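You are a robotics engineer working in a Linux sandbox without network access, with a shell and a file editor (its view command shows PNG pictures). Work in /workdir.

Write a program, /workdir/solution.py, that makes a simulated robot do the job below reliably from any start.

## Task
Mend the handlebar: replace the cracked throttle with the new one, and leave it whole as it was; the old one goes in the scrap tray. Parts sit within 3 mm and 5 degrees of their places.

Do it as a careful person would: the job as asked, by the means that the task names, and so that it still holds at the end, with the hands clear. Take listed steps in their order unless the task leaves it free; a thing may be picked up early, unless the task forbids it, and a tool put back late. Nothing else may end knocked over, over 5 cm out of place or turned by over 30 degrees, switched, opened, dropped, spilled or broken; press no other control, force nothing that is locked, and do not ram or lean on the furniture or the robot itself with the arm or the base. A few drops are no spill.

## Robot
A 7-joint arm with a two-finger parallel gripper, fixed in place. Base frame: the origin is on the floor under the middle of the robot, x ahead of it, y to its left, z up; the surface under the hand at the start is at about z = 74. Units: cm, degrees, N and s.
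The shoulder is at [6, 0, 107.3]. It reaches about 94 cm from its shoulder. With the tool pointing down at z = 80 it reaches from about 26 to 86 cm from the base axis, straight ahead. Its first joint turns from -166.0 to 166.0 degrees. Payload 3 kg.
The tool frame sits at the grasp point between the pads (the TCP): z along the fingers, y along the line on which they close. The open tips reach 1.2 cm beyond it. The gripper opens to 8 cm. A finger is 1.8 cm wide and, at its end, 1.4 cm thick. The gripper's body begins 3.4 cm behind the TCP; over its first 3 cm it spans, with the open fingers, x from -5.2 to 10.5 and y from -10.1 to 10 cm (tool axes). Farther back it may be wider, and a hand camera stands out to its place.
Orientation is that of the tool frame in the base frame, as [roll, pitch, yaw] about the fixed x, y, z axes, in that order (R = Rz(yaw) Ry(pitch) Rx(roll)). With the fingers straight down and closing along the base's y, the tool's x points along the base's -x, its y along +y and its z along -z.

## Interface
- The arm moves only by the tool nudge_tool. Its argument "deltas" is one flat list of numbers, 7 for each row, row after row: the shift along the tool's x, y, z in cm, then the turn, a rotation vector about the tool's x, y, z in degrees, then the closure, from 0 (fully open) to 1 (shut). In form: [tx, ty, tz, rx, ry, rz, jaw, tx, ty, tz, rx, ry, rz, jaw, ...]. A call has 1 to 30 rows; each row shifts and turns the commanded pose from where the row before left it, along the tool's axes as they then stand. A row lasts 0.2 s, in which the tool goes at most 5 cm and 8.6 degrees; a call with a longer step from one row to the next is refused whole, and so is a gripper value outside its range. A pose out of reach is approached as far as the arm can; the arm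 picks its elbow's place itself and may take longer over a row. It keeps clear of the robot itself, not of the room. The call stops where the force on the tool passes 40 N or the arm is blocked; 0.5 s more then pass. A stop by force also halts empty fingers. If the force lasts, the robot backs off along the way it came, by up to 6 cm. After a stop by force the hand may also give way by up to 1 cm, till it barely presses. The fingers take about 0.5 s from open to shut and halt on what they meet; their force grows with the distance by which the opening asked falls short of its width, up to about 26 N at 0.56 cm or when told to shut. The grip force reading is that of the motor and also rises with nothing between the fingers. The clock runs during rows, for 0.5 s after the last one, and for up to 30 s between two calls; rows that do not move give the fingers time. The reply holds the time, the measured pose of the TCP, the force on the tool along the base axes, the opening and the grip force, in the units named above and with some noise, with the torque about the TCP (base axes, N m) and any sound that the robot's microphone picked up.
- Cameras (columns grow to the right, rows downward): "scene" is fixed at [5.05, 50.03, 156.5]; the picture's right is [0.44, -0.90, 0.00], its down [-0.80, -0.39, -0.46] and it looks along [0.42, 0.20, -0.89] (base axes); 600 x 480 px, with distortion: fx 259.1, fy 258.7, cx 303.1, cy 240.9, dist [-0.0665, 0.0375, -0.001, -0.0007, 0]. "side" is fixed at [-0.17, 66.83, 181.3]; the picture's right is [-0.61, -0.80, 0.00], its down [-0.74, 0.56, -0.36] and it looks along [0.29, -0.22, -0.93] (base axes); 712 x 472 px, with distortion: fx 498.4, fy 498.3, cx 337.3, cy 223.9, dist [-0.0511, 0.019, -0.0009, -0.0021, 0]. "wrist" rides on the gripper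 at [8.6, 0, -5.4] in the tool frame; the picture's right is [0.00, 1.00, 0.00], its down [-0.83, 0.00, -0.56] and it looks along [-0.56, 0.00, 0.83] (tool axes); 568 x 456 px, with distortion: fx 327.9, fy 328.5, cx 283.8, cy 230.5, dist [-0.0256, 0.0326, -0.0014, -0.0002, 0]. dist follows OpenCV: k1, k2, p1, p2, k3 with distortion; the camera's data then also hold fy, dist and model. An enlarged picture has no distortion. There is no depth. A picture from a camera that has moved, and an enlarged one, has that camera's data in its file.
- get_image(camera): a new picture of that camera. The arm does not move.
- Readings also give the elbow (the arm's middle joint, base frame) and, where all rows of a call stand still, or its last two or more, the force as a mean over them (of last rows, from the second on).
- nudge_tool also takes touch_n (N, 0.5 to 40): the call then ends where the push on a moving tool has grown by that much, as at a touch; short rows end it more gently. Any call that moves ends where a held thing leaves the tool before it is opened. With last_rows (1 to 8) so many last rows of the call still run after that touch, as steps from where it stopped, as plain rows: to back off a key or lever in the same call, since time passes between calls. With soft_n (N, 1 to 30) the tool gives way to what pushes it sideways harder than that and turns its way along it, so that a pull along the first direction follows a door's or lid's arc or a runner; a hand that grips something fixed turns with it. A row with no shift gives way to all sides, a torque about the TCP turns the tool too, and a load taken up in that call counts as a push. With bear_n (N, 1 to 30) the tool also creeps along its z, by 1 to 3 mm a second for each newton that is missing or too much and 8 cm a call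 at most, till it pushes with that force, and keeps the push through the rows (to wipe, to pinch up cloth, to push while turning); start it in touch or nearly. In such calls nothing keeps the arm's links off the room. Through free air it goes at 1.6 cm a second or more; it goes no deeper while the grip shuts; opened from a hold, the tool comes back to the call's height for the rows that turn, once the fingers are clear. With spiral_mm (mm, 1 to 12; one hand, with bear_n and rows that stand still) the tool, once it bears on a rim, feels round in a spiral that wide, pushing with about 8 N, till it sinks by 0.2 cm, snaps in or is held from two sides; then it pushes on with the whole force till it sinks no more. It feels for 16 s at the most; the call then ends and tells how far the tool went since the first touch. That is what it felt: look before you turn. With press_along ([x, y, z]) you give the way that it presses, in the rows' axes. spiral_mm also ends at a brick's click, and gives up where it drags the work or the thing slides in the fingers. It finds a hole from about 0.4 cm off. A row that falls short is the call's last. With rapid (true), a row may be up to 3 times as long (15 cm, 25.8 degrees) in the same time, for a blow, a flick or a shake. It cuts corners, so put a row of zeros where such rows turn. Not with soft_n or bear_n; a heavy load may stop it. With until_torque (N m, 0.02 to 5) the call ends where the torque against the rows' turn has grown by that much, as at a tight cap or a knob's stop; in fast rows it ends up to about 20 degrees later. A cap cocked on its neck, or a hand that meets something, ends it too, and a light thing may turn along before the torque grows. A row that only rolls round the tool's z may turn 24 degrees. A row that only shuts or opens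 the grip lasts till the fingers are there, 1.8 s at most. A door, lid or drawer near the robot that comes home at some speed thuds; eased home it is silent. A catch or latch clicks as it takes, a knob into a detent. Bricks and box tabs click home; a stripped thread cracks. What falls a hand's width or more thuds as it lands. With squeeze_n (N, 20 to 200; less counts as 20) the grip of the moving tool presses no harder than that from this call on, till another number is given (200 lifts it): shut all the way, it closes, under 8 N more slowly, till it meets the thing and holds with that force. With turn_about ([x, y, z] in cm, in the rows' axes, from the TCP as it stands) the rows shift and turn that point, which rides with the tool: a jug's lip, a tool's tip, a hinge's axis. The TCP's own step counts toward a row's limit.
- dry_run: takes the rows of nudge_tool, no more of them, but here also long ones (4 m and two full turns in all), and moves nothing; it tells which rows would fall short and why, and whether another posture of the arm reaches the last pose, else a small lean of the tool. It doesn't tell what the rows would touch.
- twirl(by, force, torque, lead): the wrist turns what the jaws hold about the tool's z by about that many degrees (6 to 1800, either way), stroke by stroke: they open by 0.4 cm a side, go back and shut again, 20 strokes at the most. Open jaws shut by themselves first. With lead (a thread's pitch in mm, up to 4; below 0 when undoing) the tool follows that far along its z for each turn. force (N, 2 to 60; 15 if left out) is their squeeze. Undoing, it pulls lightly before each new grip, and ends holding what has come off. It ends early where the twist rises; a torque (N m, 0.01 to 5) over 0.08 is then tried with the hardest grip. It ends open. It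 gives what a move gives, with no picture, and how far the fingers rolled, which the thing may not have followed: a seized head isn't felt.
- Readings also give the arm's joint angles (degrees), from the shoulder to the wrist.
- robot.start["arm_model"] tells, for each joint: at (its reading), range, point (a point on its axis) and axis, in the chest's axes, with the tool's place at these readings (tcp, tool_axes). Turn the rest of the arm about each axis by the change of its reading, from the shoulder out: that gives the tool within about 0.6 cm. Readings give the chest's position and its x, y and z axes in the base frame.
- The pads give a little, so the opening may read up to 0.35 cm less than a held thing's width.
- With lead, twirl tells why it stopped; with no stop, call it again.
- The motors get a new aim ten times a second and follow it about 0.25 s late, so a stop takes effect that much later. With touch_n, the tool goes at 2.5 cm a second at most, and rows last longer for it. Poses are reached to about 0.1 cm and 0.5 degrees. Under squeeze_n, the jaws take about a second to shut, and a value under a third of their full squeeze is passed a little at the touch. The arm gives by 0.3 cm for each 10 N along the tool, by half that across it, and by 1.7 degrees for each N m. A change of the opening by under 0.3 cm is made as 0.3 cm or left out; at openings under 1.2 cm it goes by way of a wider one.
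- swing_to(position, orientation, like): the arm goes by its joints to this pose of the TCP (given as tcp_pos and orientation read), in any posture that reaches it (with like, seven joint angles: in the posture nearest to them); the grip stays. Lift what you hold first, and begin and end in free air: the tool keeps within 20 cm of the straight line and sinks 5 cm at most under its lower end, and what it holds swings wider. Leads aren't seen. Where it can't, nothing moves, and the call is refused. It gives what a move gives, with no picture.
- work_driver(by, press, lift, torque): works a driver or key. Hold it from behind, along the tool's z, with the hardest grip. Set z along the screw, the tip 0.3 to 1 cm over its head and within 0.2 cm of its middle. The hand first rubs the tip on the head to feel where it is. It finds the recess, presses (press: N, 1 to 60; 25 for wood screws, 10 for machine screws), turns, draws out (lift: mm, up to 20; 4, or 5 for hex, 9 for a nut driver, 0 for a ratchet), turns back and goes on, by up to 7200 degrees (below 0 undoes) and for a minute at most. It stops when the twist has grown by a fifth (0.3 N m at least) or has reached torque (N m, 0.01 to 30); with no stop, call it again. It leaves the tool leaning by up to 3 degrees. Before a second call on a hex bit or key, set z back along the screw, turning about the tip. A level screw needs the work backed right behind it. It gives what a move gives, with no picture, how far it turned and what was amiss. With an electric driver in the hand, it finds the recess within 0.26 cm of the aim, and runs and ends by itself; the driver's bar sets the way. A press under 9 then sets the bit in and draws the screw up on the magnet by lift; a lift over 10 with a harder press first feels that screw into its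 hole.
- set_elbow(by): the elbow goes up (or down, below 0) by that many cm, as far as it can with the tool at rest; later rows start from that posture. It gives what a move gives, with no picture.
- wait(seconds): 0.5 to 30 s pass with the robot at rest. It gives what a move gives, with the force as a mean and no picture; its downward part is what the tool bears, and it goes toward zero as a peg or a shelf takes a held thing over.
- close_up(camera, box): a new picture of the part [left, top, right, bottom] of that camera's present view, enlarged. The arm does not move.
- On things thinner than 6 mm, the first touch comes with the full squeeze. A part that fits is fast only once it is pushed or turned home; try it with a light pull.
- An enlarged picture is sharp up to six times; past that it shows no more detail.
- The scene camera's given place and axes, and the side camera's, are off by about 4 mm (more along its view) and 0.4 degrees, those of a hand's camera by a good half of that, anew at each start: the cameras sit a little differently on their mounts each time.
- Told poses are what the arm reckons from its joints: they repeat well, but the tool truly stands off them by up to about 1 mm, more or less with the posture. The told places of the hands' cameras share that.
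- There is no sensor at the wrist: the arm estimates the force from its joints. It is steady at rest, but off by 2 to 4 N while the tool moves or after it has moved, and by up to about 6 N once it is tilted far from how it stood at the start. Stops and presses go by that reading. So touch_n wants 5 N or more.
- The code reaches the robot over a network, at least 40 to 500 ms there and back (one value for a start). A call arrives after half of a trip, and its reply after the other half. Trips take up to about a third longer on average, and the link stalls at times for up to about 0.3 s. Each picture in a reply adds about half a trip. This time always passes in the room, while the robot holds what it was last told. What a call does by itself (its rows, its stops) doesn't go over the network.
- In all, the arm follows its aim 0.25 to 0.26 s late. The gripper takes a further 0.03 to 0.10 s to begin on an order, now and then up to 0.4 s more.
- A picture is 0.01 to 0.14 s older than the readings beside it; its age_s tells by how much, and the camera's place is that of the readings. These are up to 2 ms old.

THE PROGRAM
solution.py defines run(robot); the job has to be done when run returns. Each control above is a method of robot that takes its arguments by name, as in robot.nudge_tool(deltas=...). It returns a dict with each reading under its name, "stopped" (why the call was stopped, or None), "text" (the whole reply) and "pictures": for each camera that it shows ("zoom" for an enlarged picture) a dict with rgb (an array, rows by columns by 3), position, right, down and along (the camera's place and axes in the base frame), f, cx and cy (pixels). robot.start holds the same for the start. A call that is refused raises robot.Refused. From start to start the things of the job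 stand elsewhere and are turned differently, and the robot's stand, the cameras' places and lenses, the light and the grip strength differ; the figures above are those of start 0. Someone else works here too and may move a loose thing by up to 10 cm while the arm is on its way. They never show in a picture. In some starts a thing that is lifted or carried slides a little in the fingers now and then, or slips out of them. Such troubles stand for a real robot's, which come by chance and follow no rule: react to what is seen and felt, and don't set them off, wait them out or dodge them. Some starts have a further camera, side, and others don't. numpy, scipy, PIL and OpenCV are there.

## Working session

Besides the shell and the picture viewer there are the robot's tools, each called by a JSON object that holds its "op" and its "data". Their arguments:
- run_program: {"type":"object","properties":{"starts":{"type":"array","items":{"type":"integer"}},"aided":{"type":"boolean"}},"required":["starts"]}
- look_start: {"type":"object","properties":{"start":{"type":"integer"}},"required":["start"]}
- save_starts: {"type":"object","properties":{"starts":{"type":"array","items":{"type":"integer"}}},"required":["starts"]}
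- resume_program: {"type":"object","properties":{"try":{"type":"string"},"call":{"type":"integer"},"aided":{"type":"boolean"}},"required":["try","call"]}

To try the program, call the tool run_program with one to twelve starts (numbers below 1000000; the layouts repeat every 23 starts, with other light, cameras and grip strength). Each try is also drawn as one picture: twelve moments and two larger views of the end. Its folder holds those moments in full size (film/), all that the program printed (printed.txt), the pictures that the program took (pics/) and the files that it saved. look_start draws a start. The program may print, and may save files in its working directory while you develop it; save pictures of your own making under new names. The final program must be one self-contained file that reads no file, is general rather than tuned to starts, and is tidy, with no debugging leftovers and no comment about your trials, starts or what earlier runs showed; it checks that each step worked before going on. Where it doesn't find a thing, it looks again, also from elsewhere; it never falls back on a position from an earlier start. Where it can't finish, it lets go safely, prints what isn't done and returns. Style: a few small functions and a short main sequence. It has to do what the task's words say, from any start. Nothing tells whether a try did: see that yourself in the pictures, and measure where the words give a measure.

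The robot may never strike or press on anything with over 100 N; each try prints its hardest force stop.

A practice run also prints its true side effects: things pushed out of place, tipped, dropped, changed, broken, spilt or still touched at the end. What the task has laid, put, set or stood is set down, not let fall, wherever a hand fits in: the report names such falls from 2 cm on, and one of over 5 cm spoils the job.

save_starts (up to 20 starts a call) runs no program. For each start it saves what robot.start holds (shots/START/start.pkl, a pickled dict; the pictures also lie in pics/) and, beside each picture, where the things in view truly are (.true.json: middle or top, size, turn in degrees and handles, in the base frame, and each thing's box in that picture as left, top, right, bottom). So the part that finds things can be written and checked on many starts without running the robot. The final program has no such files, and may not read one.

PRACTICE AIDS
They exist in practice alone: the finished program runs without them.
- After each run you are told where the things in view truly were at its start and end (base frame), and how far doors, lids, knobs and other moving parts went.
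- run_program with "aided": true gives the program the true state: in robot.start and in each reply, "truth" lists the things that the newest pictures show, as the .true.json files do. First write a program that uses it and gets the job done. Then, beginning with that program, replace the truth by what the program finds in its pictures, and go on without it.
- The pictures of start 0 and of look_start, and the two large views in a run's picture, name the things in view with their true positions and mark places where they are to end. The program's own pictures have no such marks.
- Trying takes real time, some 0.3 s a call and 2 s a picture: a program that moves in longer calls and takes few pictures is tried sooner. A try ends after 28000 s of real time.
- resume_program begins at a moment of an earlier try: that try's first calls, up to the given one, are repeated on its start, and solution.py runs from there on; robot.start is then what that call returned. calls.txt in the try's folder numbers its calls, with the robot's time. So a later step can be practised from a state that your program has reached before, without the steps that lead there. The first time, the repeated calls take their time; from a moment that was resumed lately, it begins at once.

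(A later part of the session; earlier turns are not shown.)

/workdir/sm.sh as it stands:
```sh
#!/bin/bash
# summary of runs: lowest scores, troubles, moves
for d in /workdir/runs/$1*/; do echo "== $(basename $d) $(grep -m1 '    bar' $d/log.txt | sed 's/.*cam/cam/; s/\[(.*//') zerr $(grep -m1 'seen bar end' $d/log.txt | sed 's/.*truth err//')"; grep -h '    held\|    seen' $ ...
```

{"op": "run_program", "data": {"starts": [15,16,17,19,20,21,22], "aided": true}}

```text
start 15: the program ran to its end; ended at 297 s after 160 calls; force stops 0; side effects: none; picture: runs/029_start15/film.png
truly, at the start (base frame, cm): new throttle middle [35.5, 37.8, 77.3], turned -36.0 degrees; spacer collar middle [50.0, 44.2, 84.5], turned 45.0 degrees; half grip middle [52.9, 41.3, 84.5], turned 135.0 degrees; bar end cap middle [55.4, 38.8, 84.5], turned 135.0 degrees; cracked throttle middle [47.2, 46.9, 84.5], turned -45.0 degrees; scrap tray top [22.7, 49.6, 74.4], turned -45.0 degrees; scrap tray middle [22.7, 49.6, 75.5], turned -45.0 degrees
truly, at the end (base frame, cm): new throttle middle [47.3, 47.0, 84.5], turned -135.0 degrees; spacer collar middle [50.0, 44.2, 84.5], turned -135.0 degrees; half grip middle [52.8, 41.3, 84.5], turned 45.0 degrees; bar end cap middle [55.4, 38.8, 84.5], turned 45.0 degrees; cracked throttle middle [22.7, 49.1, 76.5], turned 66.0 degrees; scrap tray top [22.7, 49.6, 74.4], turned -45.0 degrees; scrap tray middle [22.7, 49.6, 75.5], turned -45.0 degrees; parts rest middle [44.7, 31.1, 75.0], turned -36.0 degrees

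start 16: the program ran to its end; ended at 312 s after 175 calls; force stops 0; side effects: none; picture: runs/029_start16/film.png
truly, at the start (base frame, cm): new throttle middle [62.4, 8.2, 77.3], turned -81.0 degrees; spacer collar middle [66.6, 5.9, 84.5], turned 0.0 degrees; half grip middle [66.6, 1.8, 84.5], turned 90.0 degrees; bar end cap middle [66.6, -1.7, 84.5], turned 90.0 degrees; cracked throttle middle [66.6, 9.8, 84.5], turned -90.0 degrees; scrap tray top [51.1, 29.0, 74.4], turned -90.0 degrees; parts rest middle [64.3, -3.0, 75.0], turned -81.0 degrees
truly, at the end (base frame, cm): new throttle middle [66.6, 9.8, 84.5], turned 180.0 degrees; spacer collar middle [66.6, 5.9, 84.5], turned 0.0 degrees; half grip middle [66.6, 1.9, 84.5], turned 0.0 degrees; bar end cap middle [66.6, -1.7, 84.5], turned 0.0 degrees; cracked throttle middle [51.4, 28.6, 76.5], turned 137.0 degrees; scrap tray top [51.1, 29.0, 74.4], turned -90.0 degrees; scrap tray middle [51.1, 29.0, 75.5], turned -90.0 degrees; parts rest middle [64.4, -2.9, 75.0], turned -80.0 degrees

start 17: the program ran to its end; ended at 308 s after 165 calls; force stops 0; side effects: none; picture: runs/029_start17/film.png
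truly, at the start (base frame, cm): new throttle middle [51.2, 30.9, 77.3], turned -51.0 degrees; spacer collar middle [64.2, 44.2, 84.5], turned 45.0 degrees; half grip middle [67.0, 41.3, 84.5], turned 135.0 degrees; bar end cap middle [69.5, 38.8, 84.5], turned 135.0 degrees; cracked throttle middle [61.4, 46.9, 84.5], turned -45.0 degrees; scrap tray top [36.8, 49.6, 74.4], turned -45.0 degrees; parts rest middle [58.4, 22.1, 75.0], turned -51.0 degrees
truly, at the end (base frame, cm): new throttle middle [61.4, 47.0, 84.5], turned 45.0 degrees; spacer collar middle [64.1, 44.2, 84.5], turned 45.0 degrees; half grip middle [67.0, 41.3, 84.5], turned 45.0 degrees; bar end cap middle [69.5, 38.8, 84.5], turned 45.0 degrees; cracked throttle middle [37.4, 49.6, 76.5], turned -97.0 degrees; scrap tray top [36.8, 49.6, 74.4], turned -45.0 degrees; scrap tray middle [36.8, 49.6, 75.5], turned -45.0 degrees; parts rest middle [58.6, 22.3, 75.0], turned -50.0 degrees

start 19: the program ran to its end; ended at 311 s after 163 calls; force stops 0; side effects: none; picture: runs/029_start19/film.png
truly, at the start (base frame, cm): new throttle middle [56.8, -6.7, 77.3], turned -94.0 degrees; spacer collar middle [71.6, -9.1, 84.5], turned 0.0 degrees; half grip middle [71.6, -13.2, 84.5], turned 90.0 degrees; bar end cap middle [71.6, -16.7, 84.5], turned 90.0 degrees; cracked throttle middle [71.6, -5.2, 84.5], turned -90.0 degrees; scrap tray top [56.1, 14.0, 74.4], turned -90.0 degrees
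truly, at the end (base frame, cm): new throttle middle [71.6, -5.2, 84.5], turned -1.0 degrees; spacer collar middle [71.6, -9.1, 84.5], turned 0.0 degrees; half grip middle [71.6, -13.1, 84.5], turned 0.0 degrees; bar end cap middle [71.6, -16.7, 84.5], turned 0.0 degrees; cracked throttle middle [56.0, 13.3, 76.5], turned 65.0 degrees; scrap tray top [56.1, 14.0, 74.4], turned -90.0 degrees; scrap tray middle [56.1, 14.0, 75.5], turned -90.0 degrees; parts rest middle [56.1, -18.0, 75.0], turned -94.0 degrees

start 20: the program ran to its end; ended at 592 s after 295 calls; force stops 0; side effects: none; picture: runs/029_start20/film.png
truly, at the start (base frame, cm): new throttle middle [57.2, 34.4, 77.3], turned -42.0 degrees; spacer collar middle [64.2, 44.2, 84.5], turned 45.0 degrees; half grip middle [67.0, 41.3, 84.5], turned 135.0 degrees; bar end cap middle [69.5, 38.8, 84.5], turned 135.0 degrees; cracked throttle middle [61.4, 46.9, 84.5], turned -45.0 degrees; scrap tray top [36.8, 49.6, 74.4], turned -45.0 degrees; parts rest middle [65.5, 26.8, 75.0], turned -42.0 degrees
truly, at the end (base frame, cm): new throttle middle [61.4, 46.9, 84.5], turned -135.0 degrees; spacer collar middle [75.3, 48.4, 75.8], turned -97.0 degrees; half grip middle [72.3, 20.5, 77.2], turned -132.0 degrees; bar end cap middle [76.5, 16.7, 77.3], turned -146.0 degrees; cracked throttle middle [36.3, 49.5, 76.5], turned 73.0 degrees; scrap tray top [36.8, 49.6, 74.4], turned -45.0 degrees; parts rest middle [65.5, 26.8, 75.0], turned -42.0 degrees; leaflet middle [88.5, 54.2, 87.3], turned -46.0 degrees
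Going over it again: stopped in row 12: the held thing left the tool; the commanded pose is now the measured one
Going over it again: stopped in row 8: the held thing left the tool; the commanded pose is now the measured one
Going over it again: stopped in row 8: the held thing left the tool; the commanded pose is now the measured one
Going over it again: stopped in row 3: the held thing left the tool; the commanded pose is now the measured one
Going over it again: the hand cannot get at the spacer collar
Going over it again: the hand cannot get at the spacer collar
Going over it again: the hand cannot get at the spacer collar
Going over it again: the hand cannot get at the spacer collar
Going over it again: the hand cannot get at the spacer collar
Going over it again: the hand cannot get at the spacer collar
Going over it again: the hand cannot get at the spacer collar
Going over it again: the hand cannot get at the spacer collar
Going over it again: the hand cannot get at the spacer collar
Stopped: the spacer collar could not be put in its seat
Not done: spacer collar in its seat; half grip in its seat; bar end cap in its seat

start 21: the program ran to its end; ended at 359 s after 160 calls; force stops 0; side effects: none; picture: runs/029_start21/film.png
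truly, at the start (base frame, cm): new throttle middle [40.9, 31.2, 77.3], turned -35.0 degrees; spacer collar middle [57.1, 44.2, 84.5], turned 45.0 degrees; half grip middle [59.9, 41.3, 84.5], turned 135.0 degrees; bar end cap middle [62.5, 38.8, 84.5], turned 135.0 degrees; cracked throttle middle [54.3, 46.9, 84.5], turned -45.0 degrees; scrap tray top [29.8, 49.6, 74.4], turned -45.0 degrees; parts rest middle [50.2, 24.7, 75.0], turned -35.0 degrees
truly, at the end (base frame, cm): new throttle middle [54.3, 47.0, 84.5], turned -134.0 degrees; spacer collar middle [57.1, 44.2, 84.5], turned 45.0 degrees; half grip middle [59.9, 41.3, 84.5], turned -135.0 degrees; bar end cap middle [62.5, 38.8, 84.5], turned -135.0 degrees; cracked throttle middle [30.2, 49.5, 76.5], turned -163.0 degrees; scrap tray top [29.8, 49.6, 74.4], turned -45.0 degrees; scrap tray middle [29.8, 49.6, 75.5], turned -45.0 degrees; parts rest middle [50.3, 24.8, 75.0], turned -35.0 degrees

start 22: the program ran to its end; ended at 346 s after 193 calls; force stops 0; side effects: none; picture: runs/029_start22/film.png
truly, at the start (base frame, cm): new throttle middle [69.0, -9.0, 77.3], turned -105.0 degrees; spacer collar middle [76.6, -9.1, 84.5], turned 0.0 degrees; half grip middle [76.6, -13.2, 84.5], turned 90.0 degrees; bar end cap middle [76.6, -16.7, 84.5], turned 90.0 degrees; cracked throttle middle [76.6, -5.2, 84.5], turned -90.0 degrees; scrap tray top [61.1, 14.0, 74.4], turned -90.0 degrees; scrap tray middle [61.1, 14.0, 75.5], turned -90.0 degrees
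truly, at the end (base frame, cm): new throttle middle [76.6, -5.2, 84.5], turned -180.0 degrees; spacer collar middle [76.6, -9.1, 84.5], turned 0.0 degrees; half grip middle [76.6, -13.1, 84.5], turned 180.0 degrees; bar end cap middle [76.6, -16.7, 84.5], turned 0.0 degrees; cracked throttle middle [61.1, 13.3, 76.5], turned 85.0 degrees; scrap tray top [61.1, 14.0, 74.4], turned -90.0 degrees; scrap tray middle [61.1, 14.0, 75.5], turned -90.0 degrees; parts rest middle [66.0, -20.0, 75.0], turned -105.0 degrees
```

```bash
cd /workdir && ./sm.sh 029 | cut -c1-150 | uniq; grep -B4 -A0 'TROUBLE stopped' runs/029_start20/log.txt | cut -c1-175;  grep '^pick_up\|^survey\|^find_part\|    seen\|^get_clear\|^lay' runs/029_start20/log.txt | cut -c1-130 | head -60
```

```text
== 029_start15 cam [0.03 0.2  0.04] [-0.   -0.16 -0.05]  zerr  [ 0.   -0.02  0.03]
0.70 seen cracked throttle ;0.77 seen half grip ;0.79 seen half grip ;
== 029_start16 cam [-0.11 -0.07 -0.61] [0.05 0.1  0.  ]  zerr  [-0.06  0.05  0.  ]
0.70 held cracked throttle in tool ;0.77 held half grip in tool ;0.77 seen new throttle ;
== 029_start17 cam [0.15 0.33 0.01] [-0.02  0.27  0.09]  zerr  [-0.17  0.15 -0.02]
0.76 held bar end cap in tool ;0.77 seen new throttle ;0.78 held half grip in tool ;
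== 029_start19 cam [-0.37  0.1  -0.1 ] [0.04 0.19 0.04]  zerr  [-0.1   0.1   0.11]
0.80 seen cracked throttle ;0.81 seen half grip ;0.81 seen half grip ;
== 029_start20 cam [-0.11  0.19 -0.58] [0.1  0.05 0.04]  zerr  [-0.09 -0.01  0.04]
0.69 seen new throttle ;0.77 held half grip in tool ;0.77 seen new throttle ;
TROUBLE stopped in row 12: the held thing left the tool; the commanded pose is now the measured one
TROUBLE stopped in row 8: the held thing left the tool; the commanded pose is now the measured one
TROUBLE stopped in row 3: the held thing left the tool; the commanded pose is now the measured one
TROUBLE the hand cannot get at the spacer collar
== 029_start21 cam [-0.    0.08  0.24] [ 0.2   0.09 -0.04]  zerr  [-0.09 -0.09 -0.12]
0.76 seen half grip ;0.77 held cracked throttle in tool ;0.77 seen new throttle ;
== 029_start22 cam [-0.3  -0.11 -0.31] [-0.    0.06  0.03]  zerr  [-0.1  -0.04  0.07]
0.73 seen cracked throttle ;0.79 seen half grip ;0.80 seen half grip ;
  #88 159s tcp [ -4.88 -11.78  -6.83] err [ 0.01  0.01 -0.03] F [-2.  1.  1.] op 5.12 0.0 q [-32.  35. -83.] {'touch_n': 8} 
  #89 160s tcp [ -4.86 -11.77  -6.82] err [ 0.02  0.02 -0.02] F [-2.  1.  1.] op 3.41 24.9 q [-32.  35. -83.]  
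  #90 162s tcp [ -4.92 -11.83   0.47] err [-0.   -0.04 -0.03] F [-2. -2. -2.] op 3.41 24.5 q [-27.  41. -86.]  
  #91 166s tcp [ 5.29 -0.03  2.74] err [-0.01  0.05 -0.05] F [-1.  1. -1.] op 0.0 18.9 q [-27.  37. -94.]  ['heard: thud', 'stopped in row 12: the held thing left the tool; th
TROUBLE stopped in row 12: the held thing left the tool; the commanded pose is now the measured one
--
  #105 196s tcp [12.44  4.89 -3.06] err [ 0.05  0.12 -0.02] F [-2.  1.  0.] op 7.97 0.0 q [-10.  17.  -2.]  
  #106 200s tcp [12.64  6.68 -7.2 ] err [ 0.02 -0.11  0.08] F [-2.  1. -1.] op 7.97 0.0 q [-10.  20.  -3.] {'touch_n': 8} 
  #107 201s tcp [12.63  6.68 -7.18] err [ 0.01 -0.1   0.1 ] F [-2.  1. -1.] op 6.39 24.8 q [-10.  20.  -3.]  
  #108 203s tcp [12.31  3.45 -0.79] err [ 0.06 -0.05  0.1 ] F [ 0.  0. -0.] op 0.0 19.5 q [-10.  16.  -3.]  ['stopped in row 8: the held thing left the tool; the commanded pos
TROUBLE stopped in row 8: the held thing left the tool; the commanded pose is now the measured one
--
  #139 266s tcp [ 6.54 -3.52 -3.35] err [0.04 0.01 0.01] F [-2.  1.  1.] op 5.08 0.1 q [-32.  52. -90.]  
  #140 270s tcp [ 6.87 -3.57 -8.11] err [-0.01  0.    0.03] F [-1.  1.  1.] op 5.08 0.0 q [-34.  48. -89.] {'touch_n': 8} 
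  #141 271s tcp [ 6.87 -3.58 -8.1 ] err [-0.02 -0.01  0.04] F [-0.  1.  1.] op 3.41 25.1 q [-34.  48. -89.]  
  #142 273s tcp [ 6.32 -3.57 -0.87] err [ 0.05 -0.06  0.  ] F [-1.  2.  0.] op 0.0 19.1 q [-31.  53. -90.]  ['stopped in row 8: the held thing left the tool; the commanded pos
TROUBLE stopped in row 8: the held thing left the tool; the commanded pose is now the measured one
--
  #192 378s tcp [ 10.36 -11.05  -6.72] err [-0.09 -0.03 -0.01] F [ 0. -1. -1.] op 5.12 0.1 q [ -27.   42. -101.] {'touch_n': 8} 
  #193 379s tcp [ 10.36 -11.07  -6.71] err [-0.09 -0.04  0.  ] F [-0. -1. -1.] op 3.5 25.2 q [ -27.   42. -101.]  
  #194 381s tcp [ 10.39 -11.08   0.47] err [-0.06 -0.09 -0.12] F [-3.  1.  0.] op 3.5 24.8 q [ -24.   47. -103.]  
  #195 383s tcp [ 6.71 -5.76  1.63] err [ 4.16 -5.76 -1.17] F [-1.  2.  1.] op 0.0 20.3 q [-24.  53. -98.]  ['stopped in row 3: the held thing left the tool; the commanded pos
TROUBLE stopped in row 3: the held thing left the tool; the commanded pose is now the measured one
pick_up bar end cap 
    seen bar end cap [0.16 0.01 0.01] ax[ 1. -0.  0.] score 0.96 truth err [-0.09 -0.01  0.04]
    seen bar end cap [ 20.73 -10.56  -7.06] ax[ 1.    0.05 -0.01] score 0.84 truth err [-0.03 -0.    0.19]
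pick_up half grip 
    seen half grip [-3.36 -0.01 -0.01] ax[ 1. -0.  0.] score 0.81 truth err [-0.07 -0.02  0.02]
    seen half grip [ 15.11 -10.84  -7.24] ax[1.   0.05 0.01] score 0.96 truth err [-0.07 -0.07  0.11]
pick_up spacer collar 
    seen spacer collar [-7.44  0.    0.  ] ax[ 1. -0.  0.] score 0.94 truth err [-0.12 -0.07  0.03]
    seen spacer collar [ 10.1  -11.07  -7.  ] ax[ 1.    0.05 -0.  ] score 1.00 truth err [-0.06 -0.07  0.04]
pick_up cracked throttle 
    seen cracked throttle [-11.36  -0.02   0.02] ax[ 1.  0. -0.] score 0.88 truth err [-0.15 -0.01  0.05]
    seen cracked throttle [-30.83 -15.98  -7.86] ax[-0.49 -0.87 -0.06] score 0.90 truth err [-0.06 -0.03  0.15]
pick_up new throttle 
    seen new throttle [ -5.48 -11.82  -7.1 ] ax[1.   0.05 0.  ] score 1.00 truth err [-0.16 -0.02  0.13]
get_clear
survey new throttle
find_part new throttle 
    seen new throttle [12.69  7.58 -8.72] ax[ 0.95 -0.31 -0.05] score 0.80 truth err [-0.05  0.12 -0.28]
pick_up new throttle 
    seen new throttle [12.69  7.44 -8.41] ax[ 0.95 -0.28 -0.1 ] score 0.69 truth err [-0.05 -0.02  0.04]
get_clear
survey new throttle
find_part new throttle 
    seen new throttle [14.42  2.46 -8.66] ax[ 0.92 -0.39 -0.08] score 0.79 truth err [-0.03  0.08 -0.22]
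pick_up new throttle 
    seen new throttle [14.42  2.28 -8.47] ax[ 0.92 -0.37 -0.09] score 0.99 truth err [-0.03 -0.1  -0.03]
    seen new throttle [ 6.45 -3.62 -8.52] ax[ 1.   -0.01 -0.06] score 0.98 truth err [-0.02 -0.11 -0.08]
pick_up new throttle 
    seen new throttle [ 6.32 -3.56 -8.39] ax[ 1.   -0.02 -0.08] score 0.96 truth err [-0.15 -0.05  0.04]
get_clear
survey new throttle
find_part new throttle 
    seen new throttle [13.43 -5.22 -8.43] ax[ 0.99 -0.04 -0.11] score 0.85 truth err [-0.12 -0.03  0.01]
pick_up new throttle 
    seen new throttle [13.46 -5.21 -8.39] ax[ 0.99 -0.04 -0.12] score 0.83 truth err [-0.09 -0.02  0.05]
    seen new throttle [ 6.09 -3.59 -8.44] ax[ 1.   -0.05 -0.09] score 0.77 truth err [-0.03 -0.01 -0.  ]
pick_up new throttle 
    seen new throttle [ 5.99 -3.63 -8.38] ax[ 1.   -0.02 -0.09] score 0.97 truth err [-0.13 -0.05  0.06]
    seen new throttle [-11.37  -0.01  -0.01] ax[ 1. -0. -0.] score 0.80 truth err [-0.16 -0.    0.01]
pick_up spacer collar 
    seen spacer collar [ 10.1  -11.05  -7.01] ax[ 1.    0.05 -0.  ] score 1.00 truth err [-0.07 -0.05  0.03]
get_clear
survey spacer collar
find_part spacer collar 
    seen spacer collar [-2.55 10.92 -8.67] ax[ 0.79  0.61 -0.  ] score 0.96 truth err [-0.08  0.03  0.06]
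pick_up spacer collar 
get_clear
survey spacer collar
find_part spacer collar 
    seen spacer collar [-2.55 10.89 -8.76] ax[ 0.79  0.61 -0.01] score 0.97 truth err [-0.08 -0.01 -0.03]
pick_up spacer collar 
get_clear
survey spacer collar
find_part spacer collar 
    seen spacer collar [-2.57 10.93 -8.79] ax[-0.79 -0.61 -0.  ] score 0.98 truth err [-0.11  0.03 -0.05]
pick_up spacer collar 
get_clear
survey spacer collar
find_part spacer collar 
    seen spacer collar [-2.56 10.95 -8.81] ax[0.79 0.61 0.  ] score 0.96 truth err [-0.09  0.05 -0.08]
```

View /workdir/runs/029_start20/film.png

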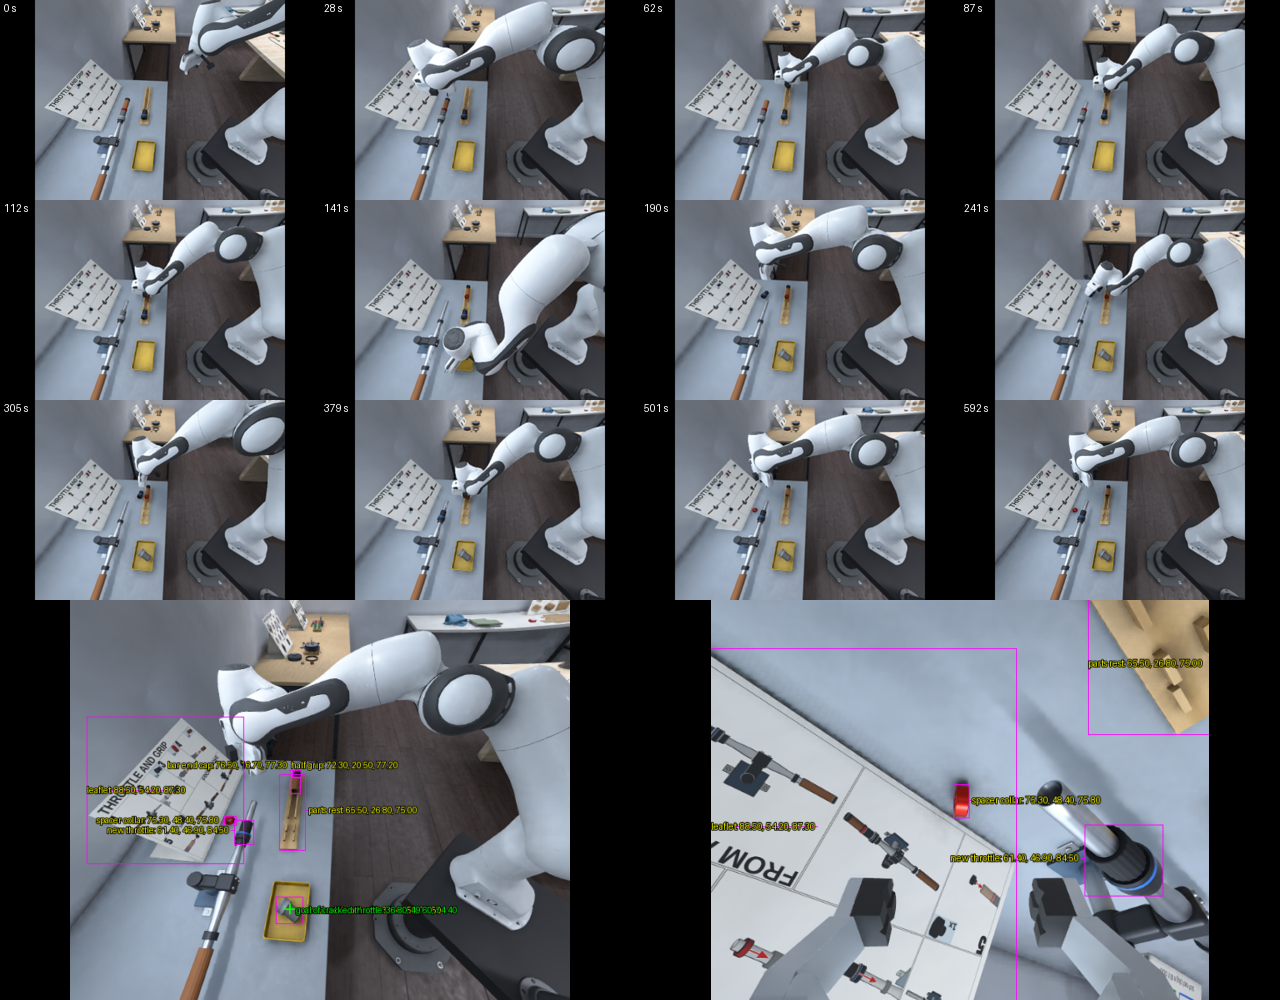

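```bash
cd /workdir; wc -l src/*.py; cat src/a_geometry.py src/b_things.py
```

```text
  134 src/a_geometry.py
   53 src/b_things.py
  183 src/c_vision.py
   93 src/d_find.py
   92 src/e_arm.py
  184 src/f_plan.py
  153 src/g_look.py
  236 src/h_job.py
   72 src/z_debug.py
 1200 total
"""Replace the cracked throttle on the handlebar.

The wrist camera finds the bar, the parts rest, the scrap tray and the parts by
fitting their outlines. Cap, grip and collar wait on the rest while the throttle
is changed. Units are cm, degrees and N. A pose is a 4x4 matrix; a part's x axis
is its own axis and points towards the free end of the bar.
"""
import copy
import itertools
from collections import namedtuple

import cv2
import numpy as np
from scipy.ndimage import gaussian_filter1d
from scipy.spatial import ConvexHull
from scipy.spatial.transform import Rotation

X, Y, UP = np.eye(3)


class Trouble(Exception):
    """A step did not work."""


class Lost(Exception):
    """The job cannot be finished."""


# ---------------------------------------------------------------- geometry

def unit(v):
    return v / np.linalg.norm(v, axis=-1, keepdims=True)


def shift(v):
    pose = np.eye(4)
    pose[:3, 3] = v
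    return pose


def turn(axis, degrees=1.0):
    pose = np.eye(4)
    pose[:3, :3] = Rotation.from_rotvec(axis * degrees, degrees=True).as_matrix()
    return pose


def frame(origin, x, z=UP):
    """The pose whose x axis is x and whose z axis is as near to z as it can be."""
    x = unit(x)
    y = unit(np.cross(z if abs(unit(z) @ x) < 0.999 else np.roll(z, 1), x))
    pose = shift(origin)
    pose[:3, :3] = np.column_stack([x, y, np.cross(x, y)])
    return pose


def inv(pose):
    return np.linalg.inv(pose)


def at(pose):
    return pose[:3, 3]


def axis_of(pose):
    return pose[:3, 0]


def carry(pose, points):
    return points @ pose[:3, :3].T + at(pose)


def angle(a, b):
    return np.degrees(np.arccos(np.clip(unit(a) @ unit(b), -1, 1)))


def rotation(pose):
    return Rotation.from_matrix(pose[:3, :3]).as_rotvec(degrees=True)


def skin_of(triangles, spacing):
    """Points spread over triangles; their corners come first."""
    points = [triangles.reshape(-1, 3)]
    for a, b, c in triangles:
        n = int(2 * max(np.linalg.norm(b - a), np.linalg.norm(c - a)) / spacing) + 2
        s, t = np.mgrid[0:1:n * 1j, 0:1:n * 1j].reshape(2, -1)
        points.append((a + np.outer(s, b - a) + np.outer(t, c - a))[s + t < 1.001])
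    points = np.vstack(points)
    return points[np.unique(np.floor(points / spacing), axis=0, return_index=True)[1]]


class Solid:
    """A convex body of one colour, with points along its edges and over its skin."""

    def __init__(self, corners, colour=None, spacing=0.5):
        hull = ConvexHull(corners)
        self.corners, self.colour = corners, colour
        self.planes = np.unique(hull.equations.round(6), axis=0)
        edges = []
        for i, (face, others) in enumerate(zip(hull.simplices, hull.neighbors)):
            for k, j in enumerate(others):
                sides = hull.equations[[i, j], :3]
                if j > i and sides[0] @ sides[1] < 0.9999:
                    a, b = corners[np.delete(face, k)]
                    n = int(np.linalg.norm(b - a) / spacing) + 1
                    edges += [[a + (b - a) * (t + 0.5) / n, unit(b - a), *sides] for t in range(n)]
        self.edges = np.array(edges)
        self.skin = skin_of(corners[hull.simplices], max(spacing, 0.7))

    def entry(self, eye, points):
        """Where the lines from eye (0) to the points (1) enter the body; inf if they miss."""
        height = self.planes[:, :3] @ eye + self.planes[:, 3]
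        rate = (points - eye) @ self.planes[:, :3].T + 1e-12
        enter = np.where(rate < 0, -height / rate, 0).max(1)
        leave = np.where(rate > 0, -height / rate, np.inf).min(1)
        return np.where(enter < leave, enter, np.inf)


def corners_of(x, y, z):
    return np.array(list(itertools.product(x, y, z)), float)


def block(x, y, z, colour=None):
    return Solid(corners_of(x, y, z), colour)


def tapered(one_end, other_end, colour=None, spacing=0.5):
    return Solid(np.vstack([one_end, other_end]), colour, spacing)


def drum(x0, x1, radius, colour=None, chamfer=0.06):
    t = np.linspace(0, 2 * np.pi, 48, endpoint=False)
    rings = [(x0, radius - chamfer), (x0 + chamfer, radius), (x1 - chamfer, radius), (x1, radius - chamfer)]
    return Solid(np.vstack([np.c_[x + 0 * t, r * np.cos(t), r * np.sin(t)] for x, r in rings]), colour, 0.3)



# -------------------------------------------------------------- the things

class Thing:
    """solids are what the camera looks for. The hand keeps clear of them, or of the walls of a hollow thing."""

    def __init__(self, name, solids, walls=None):
        self.name, self.solids = name, solids
        self.skin = np.vstack([solid.skin for solid in walls or solids])


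class Part(Thing):
    """A round part.

    drums are (from, to, radius, chamfer), and the first is the one to grip, at one
    of the spots. seat is the part's place, counted from the bar's end.
    """

    def __init__(self, name, colour, seat, spots, drums):
        super().__init__(name, [drum(a, b, r, colour, c) for a, b, r, c in drums])
        self.colour, self.seat, self.spots, self.drums = colour, seat, spots, drums
        self.inner, self.outer = min(d[0] for d in drums), max(d[1] for d in drums)
        self.width, self.radius = 2 * drums[0][2], max(d[2] for d in drums)


CAP = Part("bar end cap", "black", 0.2, [0.85, 0.3], [(-0.17, 1.4, 1.68, 0.1), (-1.4, -0.17, 0.78, 0.06)])
GRIP = Part("half grip", "brown", -3.35, [0, 2], [(-3.3, 3.3, 1.59, 0.06)])
COLLAR = Part("spacer collar", "red", -7.4, [0.35], [(-0.7, 0.7, 1.78, 0.06)])
THROTTLE = [(-0.8, 3.2, 1.75, 0.06), (-3.2, -0.8, 2.2, 0.2)]
OLD = Part("cracked throttle", "grey", -11.3, [0.6, 2], THROTTLE)
NEW = Part("new throttle", "black", -11.3, [0.6, 2], THROTTLE)
FITTED = (OLD, COLLAR, GRIP, CAP)
PARTS = (NEW, *FITTED)

BAR_HEIGHT, RAIL_HEIGHT, RAIL_GAP, TRAY_FLOOR = 10.5, 2.0, 1.05, 0.4
CRADLE = [-11.3, 0, 3.3]
BAR = Thing("handlebar", [drum(-16, 0, 1.11), drum(-55, -14.5, 1.7), block((-29.4, -24.6), (-2.6, 9.5), (-2.6, 3)),
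                          block((-29, -25), (5.5, 9.5), (-10.5, 5.2)), block((-31.5, -22.5), (3, 12), (-10.5, -9.6))])
REST = Thing("parts rest", [block((-17.5, 17.5), (-3, 3), (0, 0.6), "wood")] + [
    block(x, (RAIL_GAP * side, 1.65 * side), (0.6, RAIL_HEIGHT), "wood") for x in ((-5.4, 17), (-12, -8.2)) for side in (1, -1)])
TRAY = Thing("scrap tray", [tapered(corners_of((-7.1, 7.1), (-5.1, 5.1), [0]), corners_of((-7.5, 7.5), (-5.5, 5.5), [3]), "yellow")],
             [wall for side in (1, -1) for wall in (block((-7.5, 7.5), (4.9 * side, 5.5 * side), (0, 3)),
                                                    block((6.9 * side, 7.5 * side), (-5.5, 5.5), (0, 3)))])
LEAFLET = Thing("leaflet", [tapered(corners_of((-21, 21), (0, 0.2), [0]), corners_of((-21, 21), (13.7, 13.9), [26.5]), "paper", 1.5)])

FINGER = [block((-0.95, 0.95), (-0.05, 1.45), (-1.1, 1.25), "black"),
          tapered(corners_of((-1, 1), (0.7, 1.5), [-1.0]), corners_of((-1.2, 1.2), (1.3, 3.0), [-3.6]))]
OPEN_PADS = [Solid(corners_of((-0.81, 0.89), (3.97 * side, 4.94 * side), (-0.56, 0.97)), "black", 0.2) for side in (1, -1)]
HAND = np.array([[(-2, 2), (-10.2, 10.2), (-7, -3.4)], [(-3, 3), (-10.2, 10.2), (-10.5, -7)],
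                 [(-5.3, 0), (-1.6, 1.6), (-10, -4.4)], [(7.3, 11), (-1.6, 1.6), (-8.6, -4.4)],
                 [(0, 9.5), (-1, 1), (-11, -7)], [(-5, 6), (-9.5, 6), (-14, -10)], [(-6, 6), (-6, 6), (-27, -14)]])
ASSEMBLY = [drum(a + p.seat, b + p.seat, r, p.colour, c) for p in FITTED for a, b, r, c in p.drums]
```

```bash
cd /workdir; cat src/e_arm.py src/f_plan.py
```

```text
# ----------------------------------------------------------------- the arm

SHOULDER = np.array([6, 0, 107.3])
DOWN = turn(X, 180)


def lean_and_yaw(tools):
    """Tool poses as a lean from straight down, a yaw, and how far that is from the middle of the wrist's range."""
    x, z, out = tools[..., :3, 0], tools[..., :3, 2], tools[..., :3, 3] - SHOULDER
    lean = unit(np.cross(z, UP) + 1e-12) * np.degrees(np.arccos((-z[..., 2:]).clip(-1, 1)))
    x = x + x[..., 2:] / (1.000001 - z[..., 2:]) * (z - UP)
    middle = np.degrees(np.arctan2(out[..., 1], out[..., 0])) + 225
    twist = (np.degrees(np.arctan2(x[..., 1], x[..., 0])) - middle + 180) % 360 - 180
    return lean, middle + twist, twist


def strain(tools):
    """How awkward tool poses are for the arm; inf where it is not sure to reach them."""
    lean, _, twist = lean_and_yaw(tools)
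    lean = np.linalg.norm(lean, axis=-1)
    reach = np.linalg.norm(tools[..., :3, 3] - 20.7 * tools[..., :3, 2] - SHOULDER, axis=-1)
    able = (lean < 56) & (np.abs(twist) < 156) & (28 < reach) & (reach < 77)
    return np.where(able, lean / 20 + ramp(np.abs(twist), 100, 156) + 2 * ramp(reach, 70, 77), np.inf)


def steps_along(way, cm, degrees=7.0):
    """Poses along a way, without its first, at most so many cm and degrees apart."""
    poses = []
    for a, b in zip(way, way[1:]):
        (lean0, lean1), (yaw0, yaw1), _ = lean_and_yaw(np.array([a, b]))
        n = max(np.linalg.norm(at(b) - at(a)) / cm, (np.linalg.norm(lean1 - lean0) + abs(yaw1 - yaw0)) / degrees)
        for t in np.linspace(0, 1, int(n + 0.999) + 1)[1:]:
            poses.append(shift(at(a) + t * (at(b) - at(a))) @ turn(lean0 + t * (lean1 - lean0)) @ turn(UP, yaw0 + t * (yaw1 - yaw0)) @ DOWN)
    return poses


class Arm:
    """The arm and its gripper. aim is the commanded pose, tool the measured one."""

    def __init__(self, robot):
        self.robot, self.reading, self.closure = robot, robot.start, 0.0
        self.aim = self.tool

    @property
    def tool(self):
        pose = shift(self.reading["tcp_pos"])
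        pose[:3, :3] = Rotation.from_euler("xyz", self.reading["orientation"], degrees=True).as_matrix()
        return pose

    @property
    def opening(self):
        return self.reading["opening"]

    def send(self, poses, **options):
        """Go through the poses. Returns whether a touch ended the move."""
        for first in range(0, len(poses), 30):
            rows = []
            for pose in poses[first:first + 30]:
                step, self.aim = inv(self.aim) @ pose, pose
                rows += [*at(step), *rotation(step), self.closure]
            self.reading = self.robot.nudge_tool(deltas=[float(v) for v in rows], **options)
            if self.reading["stopped"]:
                self.aim = self.tool
                if options and "left the tool" not in self.reading["stopped"]:
                    return True
                raise Trouble(self.reading["stopped"])
        return False

    def move(self, *way, pace=4.0):
        """Move through free air, at pace cm a row."""
        self.send(steps_along([self.aim, *way], pace))
        miss, self.aim = inv(self.tool) @ self.aim, self.tool
        if np.linalg.norm(at(miss)) > 1 or np.linalg.norm(rotation(miss)) > 4:
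            raise Trouble("the arm fell short of its goal")

    def feel(self, *way, force, pace=0.4):
        """Move slowly and stop at a touch. Returns whether there was one."""
        return self.send(steps_along([self.aim, *way], pace, 2.0), touch_n=force)

    def seek(self, way):
        """Push gently along a way, feeling round for the hole, and on till it goes no farther."""
        self.send([self.aim] * 2, bear_n=10, spiral_mm=5, press_along=[float(v) for v in way @ self.aim[:3, :3]])
        self.aim = self.tool

    def grip(self, opening, rows=1):
        self.closure = float(np.clip(1 - opening / 8, 0, 1))
        self.reading = self.robot.nudge_tool(deltas=([0.0] * 6 + [self.closure]) * rows)

    def heard(self, *sounds):
        return any(sound in line for line in self.reading["text"].splitlines() if line.startswith("heard") for sound in sounds)


# ---------------------------------------------------------------- planning

Hold = namedtuple("Hold", "tool width cost")
SLACK, SCANT, AMPLE = 1.6, 0.5, 2.0
ROLLS = np.array([turn(X, roll) for roll in range(0, 360, 15)])


class Bench:
    """What is known of the workplace. places holds the poses of the things that are not in the hand."""

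    def __init__(self, bar):
        self.places = {}
        self.set_bar(bar)

    def set_bar(self, bar):
        self.bar, self.table = bar, bar[2, 3] - BAR_HEIGHT
        self.places.update({BAR: bar, **{part: self.seat(part) for part in FITTED}})

    def seat(self, part):
        return self.bar @ shift(X * part.seat)

    def on_bar(self, pose):
        along, *across = at(inv(self.bar) @ pose)
        return np.linalg.norm(across) < 0.8 and along < 4

    def give_at(self, pose):
        return ON_BAR if self.on_bar(pose) else LOOSE

    def in_tray(self, pose):
        return (np.abs(at(inv(self.places[TRAY]) @ pose)) < [6.2, 4.2, 4]).all()

    def has_room_for(self, part, pose):
        """Whether a part can be there: above the table and not within another part."""
        others = [part_room(other, self.places[other], at(pose)[None]) for other in PARTS if other is not part and other in self.places]
        return min(others) > 0 and carry(pose, part.skin)[:, 2].min() > self.table - 0.7

    def obstacles(self, but=None):
        return np.vstack([carry(pose, thing.skin) for thing, pose in self.places.items() if thing is not but])

    def hiding(self, but=None):
        return [(thing.solids, pose) for thing, pose in self.places.items() if thing not in (but, REST, TRAY, LEAFLET)]


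def hand_room(tools, narrow, wide, points, table):
    """The room (cm) round the hand at each tool pose, for openings from narrow to wide. The fingers need a fifth of it."""
    finger = np.array([[(-0.9, 0.9), (narrow / 2, wide / 2 + 1.4), (-1, 1.2)],
                       [(-1.1, 1.1), (narrow / 2 + 0.6, wide / 2 + 2.7), (-3.4, -1)]])
    boxes, weights = np.vstack([HAND, finger, finger * [[1], [-1], [1]]]), [1] * len(HAND) + [5] * 4
    middles, halves, tools = boxes.mean(2), np.ptp(boxes, axis=2) / 2, np.array(tools)
    local = (points - tools[:, None, :3, 3]) @ tools[:, :3, :3]
    near = (np.abs(local - [3, 0, -13]) < [10, 12, 15]).all(-1)
    rooms = np.full(near.shape, AMPLE)
    rooms[near] = (np.linalg.norm((np.abs(local[near][:, None] - middles) - halves).clip(0), axis=2) * weights).min(1)
    heights = tools[:, 2, 3:] + tools[:, 2, :3] @ middles.T - np.abs(tools[:, 2, :3]) @ halves.T - table
    return np.hstack([rooms, heights * weights]).min(1).clip(max=AMPLE)


def part_room(part, pose, points):
    local = carry(inv(pose), points)
    along, out = local[:, 0], np.hypot(local[:, 1], local[:, 2])
    return min(np.hypot(np.maximum(a - along, along - b).clip(0), (out - r).clip(0)).min() for a, b, r, _ in part.drums)


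def way_out(tool):
    """From a grasp to the place from which the hand looks at it."""
    lifted = shift(UP * 0.8) @ tool
    return [tool] + [lifted @ shift(-UP * back) for back in (0, 2, 4, 6.5)]


def way_off(bench, part, pose, tool):
    """From a grasp on the bar to where the part is clear of the bar's end."""
    length = 1.5 - part.inner - (inv(bench.bar) @ pose)[0, 3]
    return [shift(axis_of(bench.bar) * d) @ tool for d in np.linspace(0, length, 8)]


def way_wriggling(bench, tool):
    """From just before the bar's end, 2.5 cm on, twisting to and fro as one does with rubber."""
    rolls = itertools.cycle((0, 7, 14, 7, 0, -7, -14, -7))
    return [bench.bar @ shift(-X * d) @ turn(X, roll) @ inv(bench.bar) @ tool for d, roll in zip(np.linspace(0, 2.5, 25), rolls)]


def room_to_work(bench, part, hold, pose, points):
    """The least room there is in taking a part from a pose, or in putting it there."""
    tool = pose @ hold.tool
    way, wide = way_out(tool), min(8, hold.width + SLACK)
    room = hand_room(way[:1], hold.width, wide, points, bench.table)[0]
    if room < SCANT:
        return room
    room = min(room, *hand_room(way[1:], hold.width, wide, points, bench.table))
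    if bench.on_bar(pose):
        way = way_off(bench, part, pose, tool)
        way += way_wriggling(bench, way[-2])[2::4] if part is GRIP else []
        return min(room, *hand_room(way, hold.width, hold.width, points, bench.table))
    return min(room, *(2 * part_room(part, t @ inv(hold.tool), points) for t in way[2:]))


def holds(part):
    """The ways to hold a part, across its width or by its ends: tool poses in the part's frame."""
    slants = [(pitch, 0.3) for pitch in range(-50, 51, 10)] + [(-50, 0.8), (50, 0.8)]
    across = [Hold(shift(X * spot) @ turn(Y, pitch) @ turn(UP, yaw) @ DOWN @ shift(-UP * shy), part.width, k / 2 + yaw / 90 + 6 * (shy - 0.3))
              for k, spot in enumerate(part.spots) for pitch, shy in slants for yaw in (0, 180)]
    by_ends = [Hold(shift(UP * min(1.3, part.radius - 0.8)) @ turn(UP, yaw) @ DOWN, part.outer - part.inner, 3) for yaw in (90, 270)]
    return [hold for hold in across + by_ends if hand_room([hold.tool], 8, 8, part.skin, -99) > SCANT]


def easiest(bench, part, hold, spots, points, limit=np.inf):
    """Of (cost, pose) spots, turned about their axes, the best to reach with this hold: its cost and pose."""
    poses = (np.array([pose for _, pose in spots]).reshape(-1, 1, 4, 4) @ ROLLS).reshape(-1, 4, 4)
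    costs = np.repeat([cost for cost, _ in spots], len(ROLLS)) + strain(poses @ hold.tool)
    order, best = np.argsort(costs), (np.inf, None)
    for batch in np.array_split(order, 1 + len(order) // 100):
        batch = batch[costs[batch] < limit]
        if not len(batch):
            break
        for k in batch[hand_room(poses[batch] @ hold.tool, hold.width, hold.width, points[::23], bench.table) > SCANT]:
            room = room_to_work(bench, part, hold, poses[k], points) if costs[k] < limit else 0
            if room > SCANT and costs[k] + 2 * (AMPLE - room) < limit:
                limit = costs[k] + 2 * (AMPLE - room)
                best = limit, poses[k]
    return best


def plan_grasp(bench, part, spots):
    """The best hold that serves where the part is and at one of the spots; None if there is none."""
    points, pose = bench.obstacles(but=part), bench.places[part]
    picks = []
    for hold in holds(part):
        cost, rolled = easiest(bench, part, hold, [(hold.cost, pose)], points)
        if rolled is not None:
            picks.append((cost, hold, rolled))
    limit, best = np.inf, None
    for cost, hold, rolled in sorted(picks, key=lambda pick: pick[0]):
        cost += easiest(bench, part, hold, spots, points, limit - cost)[0]
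        if cost < limit:
            limit, best = cost, hold._replace(tool=inv(pose) @ rolled @ hold.tool)
    return best


def free_spots(bench, part, spots, room):
    points = bench.obstacles(but=part)
    return [(cost, pose) for cost, pose in spots if part_room(part, shift(UP * 0.7) @ pose, points) > room]


def resting(part, place):
    """The pose in which a part, turned as place is, touches the level of place."""
    return shift(-UP * (part.skin @ place[2, :3]).min()) @ place


def lying(part, pose, floor):
    """The pose of a part that has sunk from a pose till it lies level on a floor."""
    return resting(part, frame([*at(pose)[:2], floor], axis_of(pose) * [1, 1, 0] + 1e-6))


def its_seat(bench, part):
    return [(0, bench.seat(part))]


def the_table(bench, part):
    spots = [(8 + np.hypot(x - 10, y + 4) / 8, resting(part, bench.bar @ shift([x, y, -BAR_HEIGHT])))
             for x in range(4, 20, 2) for y in range(-16, 5, 2)]
    return free_spots(bench, part, spots, 2.5)


def the_rest(bench, part):
    """Where a part may wait: on the rails, from their outer end on, or else on the table."""
    height = RAIL_HEIGHT + np.sqrt(part.radius ** 2 - RAIL_GAP ** 2)
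    spots = [((16.2 - x) / 3, bench.places[REST] @ shift([x - part.outer, 0, height]))
             for x in np.arange(16.2, part.outer - part.inner - 5, -0.4)]
    return free_spots(bench, part, spots, 0.45) + the_table(bench, part)


def the_tray(bench, part):
    spots = [(np.hypot(x, y) / 4 + abs(tilt) / 8,
              resting(part, bench.places[TRAY] @ shift([x, y, TRAY_FLOOR]) @ turn(UP, yaw) @ turn(Y, tilt)))
             for x in (-3, 0, 3) for y in (-2.2, -1.2, 0, 1.2, 2.2) for yaw in range(0, 360, 30) for tilt in (0, -14, 14, -26, 26)]
    return free_spots(bench, part, spots, 0.4)


Goal = namedtuple("Goal", "words spots holds_at")
OFF_THE_BAR = Goal("off the bar", the_rest, lambda bench, part, pose: not bench.on_bar(pose) and not bench.in_tray(pose))
IN_THE_TRAY = Goal("in the scrap tray", the_tray, lambda bench, part, pose: bench.in_tray(pose))
IN_ITS_SEAT = Goal("in its seat", its_seat, lambda bench, part, pose: np.linalg.norm(at(pose) - at(bench.seat(part))) < 0.3)
```

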